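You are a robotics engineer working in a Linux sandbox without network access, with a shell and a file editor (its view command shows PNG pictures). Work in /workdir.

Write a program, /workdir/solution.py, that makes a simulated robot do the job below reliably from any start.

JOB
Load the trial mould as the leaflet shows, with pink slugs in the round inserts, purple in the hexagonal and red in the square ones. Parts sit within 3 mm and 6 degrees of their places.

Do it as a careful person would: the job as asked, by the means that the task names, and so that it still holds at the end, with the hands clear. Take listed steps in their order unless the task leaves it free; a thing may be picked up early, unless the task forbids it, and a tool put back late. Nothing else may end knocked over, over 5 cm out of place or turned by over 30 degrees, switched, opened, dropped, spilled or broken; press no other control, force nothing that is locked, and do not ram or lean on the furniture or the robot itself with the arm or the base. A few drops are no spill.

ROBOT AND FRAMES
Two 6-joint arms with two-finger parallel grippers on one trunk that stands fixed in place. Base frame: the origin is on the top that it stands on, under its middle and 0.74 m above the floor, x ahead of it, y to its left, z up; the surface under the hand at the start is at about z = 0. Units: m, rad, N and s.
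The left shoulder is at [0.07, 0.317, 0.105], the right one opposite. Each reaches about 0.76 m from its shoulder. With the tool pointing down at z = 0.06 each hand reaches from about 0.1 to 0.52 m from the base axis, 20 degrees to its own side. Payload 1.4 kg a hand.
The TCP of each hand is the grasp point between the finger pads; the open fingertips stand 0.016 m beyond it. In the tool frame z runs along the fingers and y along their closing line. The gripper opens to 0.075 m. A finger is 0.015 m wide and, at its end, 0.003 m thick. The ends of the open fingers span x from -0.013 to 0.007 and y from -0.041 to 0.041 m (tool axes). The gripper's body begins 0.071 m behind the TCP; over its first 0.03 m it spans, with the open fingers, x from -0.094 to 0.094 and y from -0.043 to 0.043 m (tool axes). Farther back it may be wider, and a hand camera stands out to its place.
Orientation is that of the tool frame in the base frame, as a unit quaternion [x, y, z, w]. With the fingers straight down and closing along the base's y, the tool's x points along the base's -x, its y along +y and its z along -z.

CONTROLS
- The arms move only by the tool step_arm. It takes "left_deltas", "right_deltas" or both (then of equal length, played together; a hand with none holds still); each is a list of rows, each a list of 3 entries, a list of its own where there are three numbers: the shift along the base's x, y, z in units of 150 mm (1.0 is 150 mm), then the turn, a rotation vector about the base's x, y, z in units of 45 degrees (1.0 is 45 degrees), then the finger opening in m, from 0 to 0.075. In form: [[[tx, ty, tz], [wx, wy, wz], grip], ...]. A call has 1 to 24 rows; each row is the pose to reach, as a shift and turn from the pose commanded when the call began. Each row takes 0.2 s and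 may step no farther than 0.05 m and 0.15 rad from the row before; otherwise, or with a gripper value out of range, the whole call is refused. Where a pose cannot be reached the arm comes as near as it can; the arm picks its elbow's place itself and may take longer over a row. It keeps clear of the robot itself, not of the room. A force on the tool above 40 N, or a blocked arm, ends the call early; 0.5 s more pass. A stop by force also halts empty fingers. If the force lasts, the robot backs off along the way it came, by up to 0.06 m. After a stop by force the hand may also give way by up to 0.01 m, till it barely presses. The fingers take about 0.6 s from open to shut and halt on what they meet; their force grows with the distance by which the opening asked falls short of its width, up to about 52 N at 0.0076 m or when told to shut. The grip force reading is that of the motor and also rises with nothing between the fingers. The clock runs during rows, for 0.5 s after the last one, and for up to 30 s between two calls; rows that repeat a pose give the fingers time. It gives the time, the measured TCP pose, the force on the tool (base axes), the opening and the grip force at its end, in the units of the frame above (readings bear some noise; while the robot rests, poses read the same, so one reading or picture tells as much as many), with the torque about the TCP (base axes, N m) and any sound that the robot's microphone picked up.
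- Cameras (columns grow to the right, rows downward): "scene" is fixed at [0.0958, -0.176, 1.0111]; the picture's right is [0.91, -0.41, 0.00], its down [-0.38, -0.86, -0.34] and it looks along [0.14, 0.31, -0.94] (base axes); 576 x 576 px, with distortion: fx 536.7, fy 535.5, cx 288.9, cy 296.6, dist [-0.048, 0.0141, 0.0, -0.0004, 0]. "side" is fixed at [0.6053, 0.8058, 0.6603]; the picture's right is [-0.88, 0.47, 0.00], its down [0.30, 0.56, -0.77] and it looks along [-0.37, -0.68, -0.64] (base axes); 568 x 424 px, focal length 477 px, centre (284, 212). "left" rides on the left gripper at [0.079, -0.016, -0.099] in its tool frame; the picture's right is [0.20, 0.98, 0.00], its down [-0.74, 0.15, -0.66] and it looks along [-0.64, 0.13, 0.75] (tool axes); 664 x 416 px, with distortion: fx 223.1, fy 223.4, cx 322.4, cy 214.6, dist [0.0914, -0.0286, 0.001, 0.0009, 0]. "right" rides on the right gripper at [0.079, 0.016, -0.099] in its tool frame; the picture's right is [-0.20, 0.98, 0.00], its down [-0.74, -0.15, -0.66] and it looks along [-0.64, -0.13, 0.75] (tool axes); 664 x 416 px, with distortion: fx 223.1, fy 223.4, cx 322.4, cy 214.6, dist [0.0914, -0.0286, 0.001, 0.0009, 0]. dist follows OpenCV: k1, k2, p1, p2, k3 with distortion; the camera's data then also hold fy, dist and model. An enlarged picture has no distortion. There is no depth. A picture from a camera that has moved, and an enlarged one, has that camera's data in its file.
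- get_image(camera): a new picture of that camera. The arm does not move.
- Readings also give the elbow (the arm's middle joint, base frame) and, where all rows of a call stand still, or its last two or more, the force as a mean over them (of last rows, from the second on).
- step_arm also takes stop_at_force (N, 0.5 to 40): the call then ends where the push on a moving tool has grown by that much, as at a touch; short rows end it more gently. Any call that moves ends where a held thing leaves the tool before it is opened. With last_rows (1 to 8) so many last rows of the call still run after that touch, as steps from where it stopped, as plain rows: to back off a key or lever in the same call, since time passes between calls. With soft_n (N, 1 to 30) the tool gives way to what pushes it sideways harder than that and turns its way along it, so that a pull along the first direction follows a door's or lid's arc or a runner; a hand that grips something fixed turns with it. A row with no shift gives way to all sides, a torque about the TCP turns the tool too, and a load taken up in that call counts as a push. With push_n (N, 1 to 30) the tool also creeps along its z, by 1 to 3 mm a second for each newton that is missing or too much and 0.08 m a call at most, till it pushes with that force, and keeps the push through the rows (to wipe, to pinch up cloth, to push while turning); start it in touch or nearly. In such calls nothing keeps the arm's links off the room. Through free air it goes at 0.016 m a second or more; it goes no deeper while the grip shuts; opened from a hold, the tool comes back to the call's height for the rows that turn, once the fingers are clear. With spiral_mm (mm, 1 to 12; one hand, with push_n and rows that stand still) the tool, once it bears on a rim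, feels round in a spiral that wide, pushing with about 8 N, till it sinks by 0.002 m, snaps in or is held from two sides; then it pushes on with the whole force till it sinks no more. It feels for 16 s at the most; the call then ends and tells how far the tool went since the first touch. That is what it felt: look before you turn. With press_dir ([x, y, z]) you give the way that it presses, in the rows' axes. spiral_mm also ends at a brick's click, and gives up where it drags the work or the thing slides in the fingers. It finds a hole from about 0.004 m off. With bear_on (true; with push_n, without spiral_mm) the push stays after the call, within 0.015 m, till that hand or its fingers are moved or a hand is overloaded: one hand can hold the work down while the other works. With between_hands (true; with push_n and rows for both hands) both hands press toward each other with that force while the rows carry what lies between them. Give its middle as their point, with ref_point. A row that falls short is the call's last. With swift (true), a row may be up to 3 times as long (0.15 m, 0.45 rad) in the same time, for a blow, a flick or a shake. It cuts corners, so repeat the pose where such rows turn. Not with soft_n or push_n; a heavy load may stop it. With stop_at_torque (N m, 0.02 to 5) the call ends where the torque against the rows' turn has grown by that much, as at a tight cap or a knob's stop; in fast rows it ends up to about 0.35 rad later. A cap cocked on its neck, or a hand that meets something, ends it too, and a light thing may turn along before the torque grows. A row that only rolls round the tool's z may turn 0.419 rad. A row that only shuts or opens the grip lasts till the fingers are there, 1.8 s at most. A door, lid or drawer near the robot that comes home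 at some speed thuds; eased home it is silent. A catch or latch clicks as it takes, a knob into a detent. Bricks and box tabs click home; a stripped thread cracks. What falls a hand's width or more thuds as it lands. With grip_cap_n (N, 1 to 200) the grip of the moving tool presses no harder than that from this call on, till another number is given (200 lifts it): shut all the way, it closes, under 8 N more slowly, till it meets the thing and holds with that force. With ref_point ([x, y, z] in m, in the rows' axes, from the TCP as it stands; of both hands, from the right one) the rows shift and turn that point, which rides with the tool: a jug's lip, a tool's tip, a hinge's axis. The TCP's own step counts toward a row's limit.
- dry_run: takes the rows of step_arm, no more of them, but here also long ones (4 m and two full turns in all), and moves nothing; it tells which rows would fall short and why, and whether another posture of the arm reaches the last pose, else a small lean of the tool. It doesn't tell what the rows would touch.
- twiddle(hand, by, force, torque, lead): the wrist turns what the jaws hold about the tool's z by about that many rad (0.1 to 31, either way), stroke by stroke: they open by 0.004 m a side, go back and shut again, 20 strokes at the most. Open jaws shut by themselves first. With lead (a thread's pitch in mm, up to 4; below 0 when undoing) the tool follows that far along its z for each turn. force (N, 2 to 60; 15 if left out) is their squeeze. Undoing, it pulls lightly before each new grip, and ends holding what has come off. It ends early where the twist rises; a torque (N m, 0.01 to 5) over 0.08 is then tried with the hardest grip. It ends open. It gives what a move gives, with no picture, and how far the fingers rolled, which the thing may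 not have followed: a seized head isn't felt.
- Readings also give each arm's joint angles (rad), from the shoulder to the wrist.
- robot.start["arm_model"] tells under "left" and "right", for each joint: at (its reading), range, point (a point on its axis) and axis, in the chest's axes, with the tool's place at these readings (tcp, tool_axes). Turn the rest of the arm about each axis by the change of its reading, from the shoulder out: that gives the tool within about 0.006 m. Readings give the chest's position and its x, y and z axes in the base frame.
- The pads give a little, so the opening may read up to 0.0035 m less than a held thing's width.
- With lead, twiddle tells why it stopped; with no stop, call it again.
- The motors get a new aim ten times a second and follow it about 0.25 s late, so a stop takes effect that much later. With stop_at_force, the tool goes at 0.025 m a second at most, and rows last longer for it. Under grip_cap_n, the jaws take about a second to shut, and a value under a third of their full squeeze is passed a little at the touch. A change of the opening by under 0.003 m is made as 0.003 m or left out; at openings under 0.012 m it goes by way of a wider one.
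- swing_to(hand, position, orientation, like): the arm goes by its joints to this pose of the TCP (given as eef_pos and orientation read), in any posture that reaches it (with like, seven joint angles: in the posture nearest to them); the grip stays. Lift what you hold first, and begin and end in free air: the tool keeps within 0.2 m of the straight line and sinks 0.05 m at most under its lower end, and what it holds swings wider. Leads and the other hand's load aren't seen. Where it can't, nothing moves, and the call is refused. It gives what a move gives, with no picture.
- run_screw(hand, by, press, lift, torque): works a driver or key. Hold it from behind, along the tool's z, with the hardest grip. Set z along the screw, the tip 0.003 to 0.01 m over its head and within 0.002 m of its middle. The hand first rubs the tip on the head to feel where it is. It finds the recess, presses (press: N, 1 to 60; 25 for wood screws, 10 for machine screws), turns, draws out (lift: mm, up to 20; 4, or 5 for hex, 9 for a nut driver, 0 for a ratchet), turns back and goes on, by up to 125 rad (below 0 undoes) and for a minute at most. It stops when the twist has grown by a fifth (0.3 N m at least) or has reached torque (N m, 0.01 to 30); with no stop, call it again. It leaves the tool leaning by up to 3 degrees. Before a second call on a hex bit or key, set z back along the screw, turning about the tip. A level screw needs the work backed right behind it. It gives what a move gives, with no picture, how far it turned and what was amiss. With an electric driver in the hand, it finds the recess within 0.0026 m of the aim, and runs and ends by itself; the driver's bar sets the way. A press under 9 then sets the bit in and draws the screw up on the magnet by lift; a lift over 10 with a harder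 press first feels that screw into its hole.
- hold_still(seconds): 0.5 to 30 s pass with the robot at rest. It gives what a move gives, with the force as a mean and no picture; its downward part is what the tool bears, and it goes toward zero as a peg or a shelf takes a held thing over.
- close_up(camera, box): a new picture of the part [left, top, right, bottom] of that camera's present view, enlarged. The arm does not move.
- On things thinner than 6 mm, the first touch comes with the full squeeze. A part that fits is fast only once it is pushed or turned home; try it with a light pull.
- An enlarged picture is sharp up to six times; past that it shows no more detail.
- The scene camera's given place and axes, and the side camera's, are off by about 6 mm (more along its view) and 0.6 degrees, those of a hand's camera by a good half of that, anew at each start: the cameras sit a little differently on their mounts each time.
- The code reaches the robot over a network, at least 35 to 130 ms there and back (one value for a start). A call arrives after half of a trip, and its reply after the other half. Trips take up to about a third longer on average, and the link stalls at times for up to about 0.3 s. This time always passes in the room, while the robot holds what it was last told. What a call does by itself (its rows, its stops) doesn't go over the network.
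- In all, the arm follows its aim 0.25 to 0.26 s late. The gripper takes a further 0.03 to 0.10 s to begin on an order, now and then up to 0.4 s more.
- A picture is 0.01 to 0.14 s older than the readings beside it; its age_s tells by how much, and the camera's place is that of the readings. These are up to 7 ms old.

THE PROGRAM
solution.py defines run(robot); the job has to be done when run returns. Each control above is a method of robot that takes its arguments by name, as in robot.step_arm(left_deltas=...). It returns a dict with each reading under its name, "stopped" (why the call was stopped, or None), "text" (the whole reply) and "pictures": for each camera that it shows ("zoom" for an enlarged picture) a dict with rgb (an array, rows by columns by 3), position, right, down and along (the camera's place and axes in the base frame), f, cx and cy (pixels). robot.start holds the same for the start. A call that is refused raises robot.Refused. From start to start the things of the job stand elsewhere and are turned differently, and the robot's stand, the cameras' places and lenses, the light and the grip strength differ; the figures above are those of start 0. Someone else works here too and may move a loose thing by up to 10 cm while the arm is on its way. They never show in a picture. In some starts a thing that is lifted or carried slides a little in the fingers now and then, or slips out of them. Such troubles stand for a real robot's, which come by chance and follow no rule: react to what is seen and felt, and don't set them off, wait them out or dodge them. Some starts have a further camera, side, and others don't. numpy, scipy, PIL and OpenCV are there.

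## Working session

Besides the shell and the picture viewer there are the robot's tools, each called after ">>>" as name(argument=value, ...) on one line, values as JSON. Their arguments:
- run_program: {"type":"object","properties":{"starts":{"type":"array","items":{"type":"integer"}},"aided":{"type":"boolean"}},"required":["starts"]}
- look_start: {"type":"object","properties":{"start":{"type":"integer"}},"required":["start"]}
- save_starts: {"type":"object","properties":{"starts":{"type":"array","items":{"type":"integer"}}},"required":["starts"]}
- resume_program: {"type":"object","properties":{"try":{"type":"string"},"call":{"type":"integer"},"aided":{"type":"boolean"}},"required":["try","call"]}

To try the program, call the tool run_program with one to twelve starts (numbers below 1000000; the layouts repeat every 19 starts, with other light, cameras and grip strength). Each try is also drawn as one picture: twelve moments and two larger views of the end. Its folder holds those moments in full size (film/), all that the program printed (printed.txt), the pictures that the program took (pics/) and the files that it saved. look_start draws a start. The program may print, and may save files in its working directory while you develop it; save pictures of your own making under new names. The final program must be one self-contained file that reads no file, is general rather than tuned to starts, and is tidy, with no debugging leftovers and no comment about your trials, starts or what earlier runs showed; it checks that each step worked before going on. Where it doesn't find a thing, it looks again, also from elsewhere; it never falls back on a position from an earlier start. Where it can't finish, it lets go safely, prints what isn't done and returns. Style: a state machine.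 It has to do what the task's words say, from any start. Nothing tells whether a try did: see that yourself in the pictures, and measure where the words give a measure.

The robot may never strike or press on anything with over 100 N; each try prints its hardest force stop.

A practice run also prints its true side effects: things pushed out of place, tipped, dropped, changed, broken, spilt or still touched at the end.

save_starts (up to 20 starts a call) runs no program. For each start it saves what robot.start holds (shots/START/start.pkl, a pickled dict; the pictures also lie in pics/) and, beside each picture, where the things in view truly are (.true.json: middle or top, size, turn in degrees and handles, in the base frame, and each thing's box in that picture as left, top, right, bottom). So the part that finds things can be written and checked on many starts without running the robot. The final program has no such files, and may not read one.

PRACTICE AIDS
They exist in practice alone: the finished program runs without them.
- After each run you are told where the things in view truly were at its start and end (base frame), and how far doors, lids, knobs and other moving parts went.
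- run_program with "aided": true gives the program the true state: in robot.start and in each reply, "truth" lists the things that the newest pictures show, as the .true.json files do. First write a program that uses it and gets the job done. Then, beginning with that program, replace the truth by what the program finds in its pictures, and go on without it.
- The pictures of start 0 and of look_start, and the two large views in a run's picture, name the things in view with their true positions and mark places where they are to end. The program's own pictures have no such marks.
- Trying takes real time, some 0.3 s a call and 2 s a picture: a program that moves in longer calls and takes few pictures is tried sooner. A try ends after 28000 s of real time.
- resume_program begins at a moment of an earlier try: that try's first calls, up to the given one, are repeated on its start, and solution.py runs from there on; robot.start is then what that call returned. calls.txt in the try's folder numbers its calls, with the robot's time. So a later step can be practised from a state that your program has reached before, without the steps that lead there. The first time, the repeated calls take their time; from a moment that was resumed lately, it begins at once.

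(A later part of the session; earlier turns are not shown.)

```bash
cd /workdir; cat dev/src/j_loader.py
```

```text
# ---------------------------------------------------------------------------- the job

class Setback(Exception):
    """A step did not work."""


class State(Enum):
    FIND_MOULD = auto()
    CALIBRATE = auto()
    SURVEY = auto()
    CHOOSE = auto()
    PICK = auto()
    CARRY = auto()
    ALIGN = auto()
    INSERT = auto()
    SET_DOWN = auto()
    CHECK = auto()
    RECOVER = auto()
    REVIEW = auto()
    GIVE_UP = auto()
    FINISH = auto()
    DONE = auto()


class Loader:
    """The state machine.  Each state is the method of its name, which returns the next state."""

    PATIENCE = 14       # setbacks in a row
    # Views of the mould for the calibration: height, swivel and tilt.
    CALIBRATION_VIEWS = [(0.15, 0, 0), (0.12, 50, 0), (0.11, 80, 20), (0.11, 0, 0), (0.12, -50, 0), (0.11, -80, 20), (0.11, 0, 10)]
    # Views of the mould for a review: how much farther out, azimuth and swivel.
    REVIEW_VIEWS = [(0, 0, 0), (0, 0, 45), (0, 0, -45), (0.1, 0, 0), (0.08, 25, 0), (0.08, -25, 0), (-0.06, 25, 0), (-0.06, -25, 0)]
    # Views of the bench: radius, azimuth and tilt.
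    SURVEY_VIEWS = [(0.145, 0, 0), (0.145, -30, 0), (0.145, -60, 0), (0.3, -50, 18), (0.3, -17, 18), (0.3, 17, 18),
                    (0.3, 50, 18), (0.145, 60, 0), (0.145, 30, 0)]
    # Searches for a missing part: how deep they go, and how they shift the views.
    SEARCHES = [(1, 0, 0, 0), (1, 0.05, 14, 0), (2, 0, -14, 0), (1, 0.08, -7, 5), (2, 0, 20, 0)]

    def __init__(self, robot):
        self.robot = robot
        self.hand = self.bench = self.planner = None
        self.part = None        # the thing being handled
        self.grip = None        # the tool's planned pose in the part's frame
        self.hold = None        # the part's pose in the tool frame, while it is held
        self.target = None      # the part as it will be once it is seated
        self.setbacks = self.searches = self.stalls = 0
        self.charted = self.reviewed = False

    def run(self):
        state = State.FIND_MOULD
        while state is not State.DONE:
            closing = state in (State.GIVE_UP, State.FINISH)
            try:
                state = getattr(self, state.name.lower())()
            except (Setback, self.robot.Refused) as trouble:
                print(f"{state.name}: {trouble}")
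                self.setbacks += 1
                state = {State.GIVE_UP: State.FINISH, State.FINISH: State.DONE}.get(state, State.RECOVER)
            if self.setbacks > self.PATIENCE and not closing:
                state = State.GIVE_UP

    @property
    def step(self):
        """The kinds of the first step that is not complete."""
        return next((step for step in STEPS if any(self.bench.free_seats(kind) for kind in step)), [])

    # ------------------------------------------------------------------------ moving

    @property
    def load(self):
        return None if self.hold is None else apply(self.hold, self.part.kind.shape.probes)

    def holding(self):
        return abs(self.hand.width - self.part.kind.width * MM) < 6 * MM

    def follow(self, path, pace, **options):
        stopped = self.hand.follow(path, pace, **options)
        if self.hold is not None and not self.holding():
            raise Setback(f"the {self.part.kind.name} has left the fingers")
        return stopped

    def move(self, path, pace=35 * MM, **options):
        if stopped := self.follow(path, pace, **options):
            raise Setback(f"the arm stopped: {stopped}")

    def rise(self):
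        """Lift the hand straight up, gently at first, until it is clear of everything."""
        height = self.planner.lifted(self.hand.tool, self.load)[2, 3] - self.hand.tool[2, 3]
        if height > 5 * MM:
            self.move(raised(self.hand.tool, np.array([*(step for step in np.array([5, 12, 22]) * MM if step < height), height])), 22 * MM)

    def travel(self, goal):
        """Go to a pose, or to above it where it is low."""
        self.rise()
        self.move(self.planner.route(self.hand.tool, goal, self.load)[1:])

    def miss(self, goal):
        """How far the fingertips and the load are from where a tool pose would have them; height counts less."""
        points = np.vstack([PAD] if self.hold is None else [PAD, self.load])
        error = apply(goal, points) - apply(self.hand.tool, points)
        return length(error * (1, 1, 0.3)).max()

    def approach(self, goal, tolerance):
        """Steer to a pose close over something; returns whether the hand was near it already."""
        if self.miss(goal) > 3 * tolerance:
            self.move([goal], 5 * MM, stop_at_force=25)
            return False
        for _ in range(3):
            if self.miss(goal) > tolerance:
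                self.move([goal], 5 * MM)
        return True

    def lower(self, goal, force=8):
        """Go down to a pose until the hand meets something; returns the height that is left."""
        for _ in range(3):
            stopped = self.follow([goal], 3 * MM, stop_at_force=force)
            left = self.hand.tool[2, 3] - goal[2, 3]
            if stopped or left < 2 * MM:
                break
        return left

    def release(self, extra):
        self.hand.set_fingers(min(self.hand.width + extra * MM, Hand.WIDE))
        self.hold = None
        self.rise()

    def put_down(self):
        """Set the held part on a free spot, as upright as the arm allows."""
        goal = self.planner.place(self.part.kind, self.hold, self.planner.restings)
        if goal is None:
            raise Setback(f"there is no place to set the {self.part.kind.name} down")
        self.travel(goal)
        self.approach(raised(goal, 14 * MM), 3 * MM)
        self.lower(raised(goal, -8 * MM), 7)
        self.part = Thing(self.part.kind, self.hand.tool @ self.hold)
        self.release(14)

    # ------------------------------------------------------------------------ looking

    def held_blocks(self):
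        return [] if self.hold is None else placed(self.part.kind.shape.blocks, self.hand.tool @ self.hold)

    def blocks(self, but=None):
        return self.bench.blocks(but) + self.held_blocks()

    def close_view(self, kind, where):
        if kind.large:
            return self.hand.look()
        return self.hand.zoom(apply(where, kind.shape.middle), kind.shape.height / 2 + 20 * MM)

    def sight(self, thing, views, sigma):
        """A large thing's pose in some views if it is about where it was, else None."""
        fit = locate(views, self.bench.shape_of(thing), [thing.where], sigma, self.blocks(thing))
        note("sight", thing.kind.name, fit, thing.where, 0)
        return fit if fit.quality > 0.5 and fit.seen > 0.05 else None

    def recognise(self, view, kind, guesses, sigma, bar=0.6, known=None):
        """A thing that is near one of some guesses, or None."""
        fit = locate([view], self.bench.shape_of(known) if known else kind.shape, guesses, sigma, self.blocks(known))
        share = view.share(kind, fit.where, self.blocks(known))
        note("recognise", kind.name, fit, None, share)
        if fit.quality > bar and fit.seen > (0.55 if kind.large else 0.45) and share > 0.3:
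            return Thing(kind, fit.where, merit=fit.merit)
        return None

    def spot(self, view, kind, sigma, level=None, height=0.0):
        """The best match for a large thing anywhere in a view, or None."""
        found = []
        for lead in leads(view, kind, 3, level):
            if length(lead[:3, 3] - view.eye) < 0.5:
                guesses = [levelled(lead, height) @ flat_pose(0, 0, 0, (half + yaw) * DEG)
                           for half in range(0, 360 // kind.shape.symmetry, 180) for yaw in (-4, 0, 4)]
                found.append(self.recognise(view, kind, guesses, sigma, known=self.bench.one(kind)))
        return max(filter(None, found), key=lambda thing: thing.merit, default=None)

    def find_large(self, view, kind, depth):
        """Look for a better match of a large thing on the bench top and, in a deeper search, on top of others."""
        for height in (0.0, 0.025, 0.05, 0.07) if depth == 2 else (0.0,):
            sigma = spread(8, 10, 4, 3) if depth == 2 else spread(6, 1.5, 0.7, 2)
            thing, known = self.spot(view, kind, sigma, height + kind.patch[2] * MM, height), self.bench.one(kind)
            if thing and (not known or thing.merit > known.merit):
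                self.bench.forget(*self.bench.all(kind))
                self.bench.add(thing)

    def find_small(self, view, kind, depth):
        """Look for parts that stand (depth 0), that may have fallen (1) or that may lean in any way (2)."""
        bench, leans = self.bench, ((0,), (0, *kind.leans), ANY_LEAN)[depth]
        sigma = spread(7, 7, 9, 9) if depth == 2 else spread(6, 2, 0.7, 7)
        found = leads(view, kind, 8)
        if depth and kind.colour == "steel":
            found += leads(view, kind, 6, contrast=True)
        for lead in found:
            point = lead[:3, 3]
            if (not bench.missing(kind) or length(point - view.eye) > 0.5 or not 0.07 < length(point - bench.foot) < 0.68
                    or bench.explains(view, point, kind.colour if depth else None)):
                continue
            if guesses := bench.guesses(view, kind, lead, leans):
                close = self.hand.zoom(point, kind.shape.height / 2 + 25 * MM)
                if thing := self.recognise(close, kind, guesses, sigma, (0.6, 0.65, 0.68)[depth]):
                    bench.add(thing)

    def measure_hold(self, view):
        kind, tool = self.part.kind, self.hand.tool
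        fit = track([view], kind, kind.pinched, tool @ self.hold, spread(2, 2, 3, 3), self.bench.blocks(), 0.6 if kind.large else 0.72)
        note("hold", kind.name, fit, tool @ self.hold, 0)
        if fit.quality < 0.5:
            raise Setback(f"the {kind.name} cannot be made out in the fingers")
        self.hold = inverse(tool) @ fit.where

    def learn(self, view, rough=False):
        """Add a view of the mould to the calibration."""
        mould, calibration = self.bench.one(MOULD), self.hand.calibration
        guesses = [mould.where @ flat_pose(0, 0, 0, yaw * DEG) for yaw in ((-6, 0, 6) if rough else (0,))]
        fit = locate([view], MOULD.shape, guesses, spread(15, 6, 4, 3) if rough else spread(4, 3, 1, 1), tries=2000)
        note("learn", "mould", fit, mould.where, 0)
        if fit.quality > 0.55 and fit.seen > 0.5:
            calibration.add_sighting(self.hand.reading, view.camera, fit)
            mould.move(calibration.solve(mould.where))

    def inspect(self, view, part):
        """Whether a part is in its seat, as seen from here; None if that cannot be told."""
        kind, blocks = part.kind, self.blocks(part)
        outline = Outline(view, kind.shape, part.where, blocks)
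        if outline.weights.sum() < 0.35 * outline.whole:
            return None
        close = view if kind.large else self.close_view(kind, part.where)
        fit = locate([close], kind.shape, [part.where], spread(1.5, 1.5, 2, 2), blocks)
        share = close.share(kind, fit.where, blocks)
        note("inspect", kind.name, fit, part.where, share)
        if fit.quality > 0.62 and share > 0.25:
            return part.is_at(fit.where)
        return None if fit.quality > 0.5 and share > 0.25 else False

    # ------------------------------------------------------------------------ states

    def find_mould(self):
        """Choose the arm that has the mould before it."""
        picture = self.robot.start["pictures"]["scene"]
        hints = leads(View(picture, camera_pose(picture)), MOULD, 1)
        for side in ("left", "right") if hints and hints[0][1, 3] > 0 else ("right", "left"):
            self.hand = Hand(self.robot, side)
            self.bench = Bench(self.hand.linkage.foot)
            self.planner = Planner(self.hand, self.bench)
            self.move([raised(self.hand.tool, max(0.16 - self.hand.tool[2, 3], 0))])
            for radius, azimuth in ((0.145, 0), (0.145, 25), (0.145, -25), (0.22, 0)):
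                self.travel(self.hand.station(radius, azimuth * DEG, 0.16))
                if mould := self.spot(self.hand.look(), MOULD, spread(10, 8, 4, 3)):
                    self.bench.add(mould)
                    self.bench.level()
                    return State.CALIBRATE
        raise Setback("the mould is not to be seen")

    def calibrate(self):
        """Look at the mould and the fingers from several sides, and correct the arm's model by them."""
        hand, calibration = self.hand, self.hand.calibration
        azimuth = hand.azimuth(self.bench.one(MOULD).middle)
        for height, swivel, tilt in self.CALIBRATION_VIEWS:
            self.travel(hand.station(0.21, azimuth, height, swivel * DEG, tilt * DEG))
            view = hand.look()
            fingers = locate([View(view.picture, view.camera, placed([PALM], hand.tool))],
                             Shape([finger(1, hand.width), finger(-1, hand.width)]), [hand.tool], spread(3.5, 3.5, 0.35, 0.35))
            if fingers.quality > 0.7:
                calibration.add_fingers(view.camera, fingers)
            self.learn(view, rough=len(calibration.sightings) < 3)
        if len(calibration.sightings) < 6:
            raise Setback("the views of the mould do not agree")
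        return State.SURVEY

    def survey(self):
        """Look over the bench for all that is missing: first near the last part, then afresh, and so on."""
        hand, bench = self.hand, self.bench
        hand.opening = Hand.WIDE
        depth, *shift = self.SEARCHES[self.searches] if self.charted else (0, 0, 0, 0)
        stations = [hand.station(radius, azimuth * DEG, 0.16, 0, tilt * DEG) for radius, azimuth, tilt in np.add(self.SURVEY_VIEWS, shift)]
        afresh = self.searches % 2 or not self.charted
        if afresh:
            bench.forget_loose()
        elif self.part:
            stations.sort(key=lambda station: length(station[:2, 3] - self.part.middle[:2]))
        for station in stations:
            if self.searches and self.planner.cost(station[None], Hand.WIDE)[0] > 2:
                continue
            self.travel(station)
            view = hand.look()
            if not self.charted:
                self.learn(view)
                view = hand.view(view.picture)
            for kind in KINDS:
                if bench.missing(kind) or afresh and kind.large and kind is not MOULD and not bench.one(kind).host:
                    (self.find_large if kind.large else self.find_small)(view, kind, depth if kind in self.step else 0)
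            bench.chart(view)
            if not afresh and not any(map(bench.missing, self.step)):
                break
        self.searches += self.charted
        self.charted = True
        return State.CHOOSE

    def choose(self):
        """Take the next part of the present step: one that lies on the mould, or else the farthest."""
        bench, step, mould = self.bench, self.step, self.bench.one(MOULD)
        bench.level()
        if step in ([LID], []) and not self.reviewed:
            return State.REVIEW
        if not step:
            return State.FINISH
        if any(map(bench.missing, step)):
            return State.SURVEY if self.searches < len(self.SEARCHES) else State.GIVE_UP
        self.searches = self.stalls = 0
        loose = [thing for thing in bench.all(*step) if not thing.host]
        for self.part in sorted(loose, key=lambda thing: (not mould.covers(thing.middle), -length(thing.middle - bench.foot))):
            if self.plan_grip():
                return State.PICK
        bench.forget_loose()
        raise Setback("the fingers cannot get at any of the parts")

    def plan_grip(self):
        """Plan a grip that seats the part, or else one that sets it down in a better way."""
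        for placings in (self.planner.seatings, self.planner.restings):
            if plan := self.planner.grip(self.part, placings):
                twin, self.grip = plan
                self.part.move(self.part.where @ twin)
                note("plan", placings.__name__, np.degrees(np.arccos(-self.grip[2, 2])), np.degrees(np.arccos(-(self.part.where @ self.grip)[2, 2])))
                return True
        return False

    def pick(self):
        """Steer the open fingers round the part by sight, close them and lift."""
        part, kind, hand = self.part, self.part.kind, self.hand
        hand.opening = open_for(kind, 14)
        self.travel(part.where @ self.grip)
        for attempt in range(6):
            view = self.close_view(kind, part.where)
            sure = 1.0 if (part.fallen or kind in INSERTS) and not attempt else 0.6 if kind.large else 0.72
            fit = track([view], kind, kind.shape, part.where, spread(4, 3, 1, 4), self.blocks(part), sure)
            share = view.share(kind, fit.where, self.blocks(part))
            note("pick", kind.name, fit, part.where, share)
            if fit.quality < 0.55 or share < (0.5 if kind in SLUGS else 0.2):
                raise Setback(f"the {kind.name} is not where it was")
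            if (found := self.bench.settled(kind, fit.where)).host:
                self.bench.forget(part)
                self.bench.add(found)
                return State.CHOOSE
            change = step_between(part.where, fit.where, kind.shape.middle)
            part.move(fit.where)
            if length(change[:3]) > 15 * MM or length(change[3:]) > 10 * DEG:
                if not self.plan_grip():
                    raise Setback(f"the fingers cannot get at the {kind.name}")
                self.travel(part.where @ self.grip)
                continue
            tool = part.where @ self.grip
            rise = apply(part.where, kind.shape.points)[:, 2].max() + 15 * MM - apply(tool, PAD)[2]
            if self.approach(raised(tool, rise), 1.2 * MM):
                break
        else:
            raise Setback(f"the hand does not come to rest over the {kind.name}")
        if self.lower(tool) > 3 * MM and self.lower(tool, 11) > 3 * MM:
            raise Setback(f"the fingers met something above the {kind.name}")
        hand.set_fingers(0.0, grip_cap_n=kind.squeeze)
        note("grip", kind.name, hand.width)
        if not self.holding():
            raise Setback(f"the fingers missed the {kind.name}")
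        self.hold = inverse(hand.tool) @ part.where
        self.bench.forget(part)
        self.rise()
        return State.CARRY

    def carry(self):
        """Measure the part in the fingers and take it over a free seat."""
        kind, bench = self.part.kind, self.bench
        self.measure_hold(self.close_view(kind, self.hand.tool @ self.hold))
        goal = self.planner.place(kind, self.hold, self.planner.seatings) if bench.free_seats(kind) and self.stalls < 6 else None
        if goal is None:
            return State.SET_DOWN
        targets = [replace(part, local=part.local @ twin) for part in bench.vacancies(kind) for twin in kind.twins]
        self.target = min(targets, key=lambda target: np.linalg.norm(target.where - goal @ self.hold))
        self.travel(goal)
        return State.ALIGN

    def goals(self):
        """The tool's poses with the part seated and where it is let go; after a stall, a little off in a new direction."""
        kind, aside = self.part.kind, min(self.stalls, 1) * MM * about(2, 2.4 * self.stalls)[0]
        seated = shifted(self.target.where @ inverse(self.hold), aside)
        return seated, letting_go(kind, seated, self.bench.seat_pose(kind, self.target.seat))

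    def align(self):
        """Steer the part over its seat, with both in the same picture."""
        kind, hand, host = self.part.kind, self.hand, self.target.host
        for _ in range(8):
            views = [hand.look()]
            if not kind.large:
                views.append(hand.zoom(apply(hand.tool @ self.hold, kind.shape.middle) - kind.shape.middle, 45 * MM))
            self.measure_hold(views[-1])
            self.bench.level()
            fit = self.sight(host, views, spread(3, 0.7, 0.1, 1.5) if kind.large else spread(3, 1.5, 0.4, 1.5))
            if fit is None:
                raise Setback(f"the {host.kind.name} is not where it was")
            host.move(fit.where)
            seated, low = self.goals()
            if np.isinf(self.planner.cost(raised(low[None], 3 * MM), hand.width)[0]):
                raise Setback(f"the {kind.name} has slid in the fingers")
            hover = raised(seated, (kind.entry + 5) * MM)
            note("miss", self.miss(hover) / MM)
            if self.approach(hover, (1.2 if kind.large else 0.8) * MM):
                return State.INSERT
        raise Setback(f"the {kind.name} does not come to rest over its seat")

    def insert(self):
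        """Lower the part by touch, and let go once it is well in; where it catches, ease off, correct and try again."""
        kind, (seated, low) = self.part.kind, self.goals()
        goal = raised(low, -1 * MM)
        for _ in range(5):
            left = self.lower(goal)
            note("left", left / MM, self.miss(raised(goal, left)) / MM, (goal[2, 3] - seated[2, 3]) / MM)
            if self.hand.tool[2, 3] - seated[2, 3] < (kind.entry - 6) * MM:
                break
            self.move([raised(goal, left + 2 * MM)], 5 * MM)
        else:
            self.stalls += 1
            self.move([raised(seated, (kind.entry + 5) * MM)], 5 * MM)
            if self.stalls % 3 == 0:
                raise Setback(f"the {kind.name} does not go in")
            return State.ALIGN
        if left > 3 * MM and not kind.give:
            left = self.lower(raised(self.hand.tool, -left), 14)
            note("left2", left / MM)
        self.part = replace(self.target, local=kind.seats[self.target.seat])
        self.release(9)
        return State.CHECK

    def set_down(self):
        """Put a part on the bench that cannot be seated the way it is held."""
        self.setbacks += 1
        self.put_down()
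        return State.CHECK

    def check(self):
        """See where the part has come to rest."""
        part, kind = self.part, self.part.kind
        fit = track([self.close_view(kind, part.where)], kind, kind.shape, part.where, spread(2, 2, 3, 3), self.blocks(),
                    1.0 if not part.host else 0.6 if kind.large else 0.72)
        note("check", kind.name, fit, part.where, 0)
        found = self.bench.settled(kind, fit.where)
        if fit.quality > (0.55 if found.host else 0.65):
            self.bench.add(found)
            if found.host:
                self.setbacks, self.reviewed = 0, False
                return State.CHOOSE
        if part.host:
            raise Setback(f"the {kind.name} is not in its place")
        return State.CHOOSE

    def recover(self):
        """Let go of nothing that is safely held, and back off upward."""
        if not self.charted:
            return State.FIND_MOULD
        self.bench.forget(*(thing for thing in self.bench.things if thing is self.part and not thing.host))
        if self.hand.opening == 0 and (self.hold is None or not self.holding()):
            self.part, self.hold = Thing(self.part.kind, pose(self.hand.tool[:3, 3])), None
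            self.hand.set_fingers(open_for(self.part.kind, 14))
        self.rise()
        return State.REVIEW

    def review(self):
        """Find the mould again, and see which of the seats so far hold their parts."""
        hand, bench, mould = self.hand, self.bench, self.bench.one(MOULD)
        if self.hold is None:
            hand.opening = Hand.WIDE
        votes, looks = {part: [] for part in bench.exposed() + bench.vacancies(*self.step)}, 0
        for farther, aside, swivel in self.REVIEW_VIEWS:
            radius = np.clip(length(mould.middle[:2] - bench.foot[:2]) - 0.02 + farther, 0.15 if self.hold is None else 0.21, 0.36)
            self.travel(hand.station(radius, hand.azimuth(mould.middle) + aside * DEG, 0.13, swivel * DEG, max(radius - 0.25, 0) * 3))
            view = hand.look()
            fit = self.sight(mould, [view], spread(3, 1.5, 0.7, 1.5))
            level = max(thing.level for thing in bench.all(MOULD, LID) if thing is mould or thing.host)
            found = fit if fit and fit.seen > 0.3 else self.spot(view, MOULD, spread(8, 1.5, 0.7, 2), level)
            if not found:
                continue
            mould.move(found.where)
            for part, opinions in votes.items():
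                if True not in opinions:
                    opinions.append(self.inspect(view, part))
            looks += 1
            if looks == 3 or all(True in opinions or opinions.count(False) > 1 for opinions in votes.values()):
                break
        if not looks:
            raise Setback("the mould is not to be seen")
        for part, opinions in votes.items():
            if True in opinions and part not in bench.things:
                bench.add(part)
            elif True not in opinions and opinions.count(False) > 1:
                bench.forget(part)
        self.reviewed = True
        return State.CHOOSE if self.hold is None else State.CARRY

    def give_up(self):
        """Set down whatever is still held."""
        if self.hold is not None and self.holding():
            self.put_down()
        self.hold = None
        return State.FINISH

    def finish(self):
        """Say what is left undone, and take the hand away from the mould."""
        for kind in (kind for step in STEPS for kind in step):
            if empty := len(self.bench.free_seats(kind)):
                print(f"Not done: {empty} x {kind.name}")
        if mould := self.bench.one(MOULD):
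            azimuth = self.hand.azimuth(mould.middle)
            self.travel(self.hand.station(0.17, azimuth - np.copysign(65 * DEG, azimuth), 0.17))
        return State.DONE


def run(robot):
    Loader(robot).run()
```

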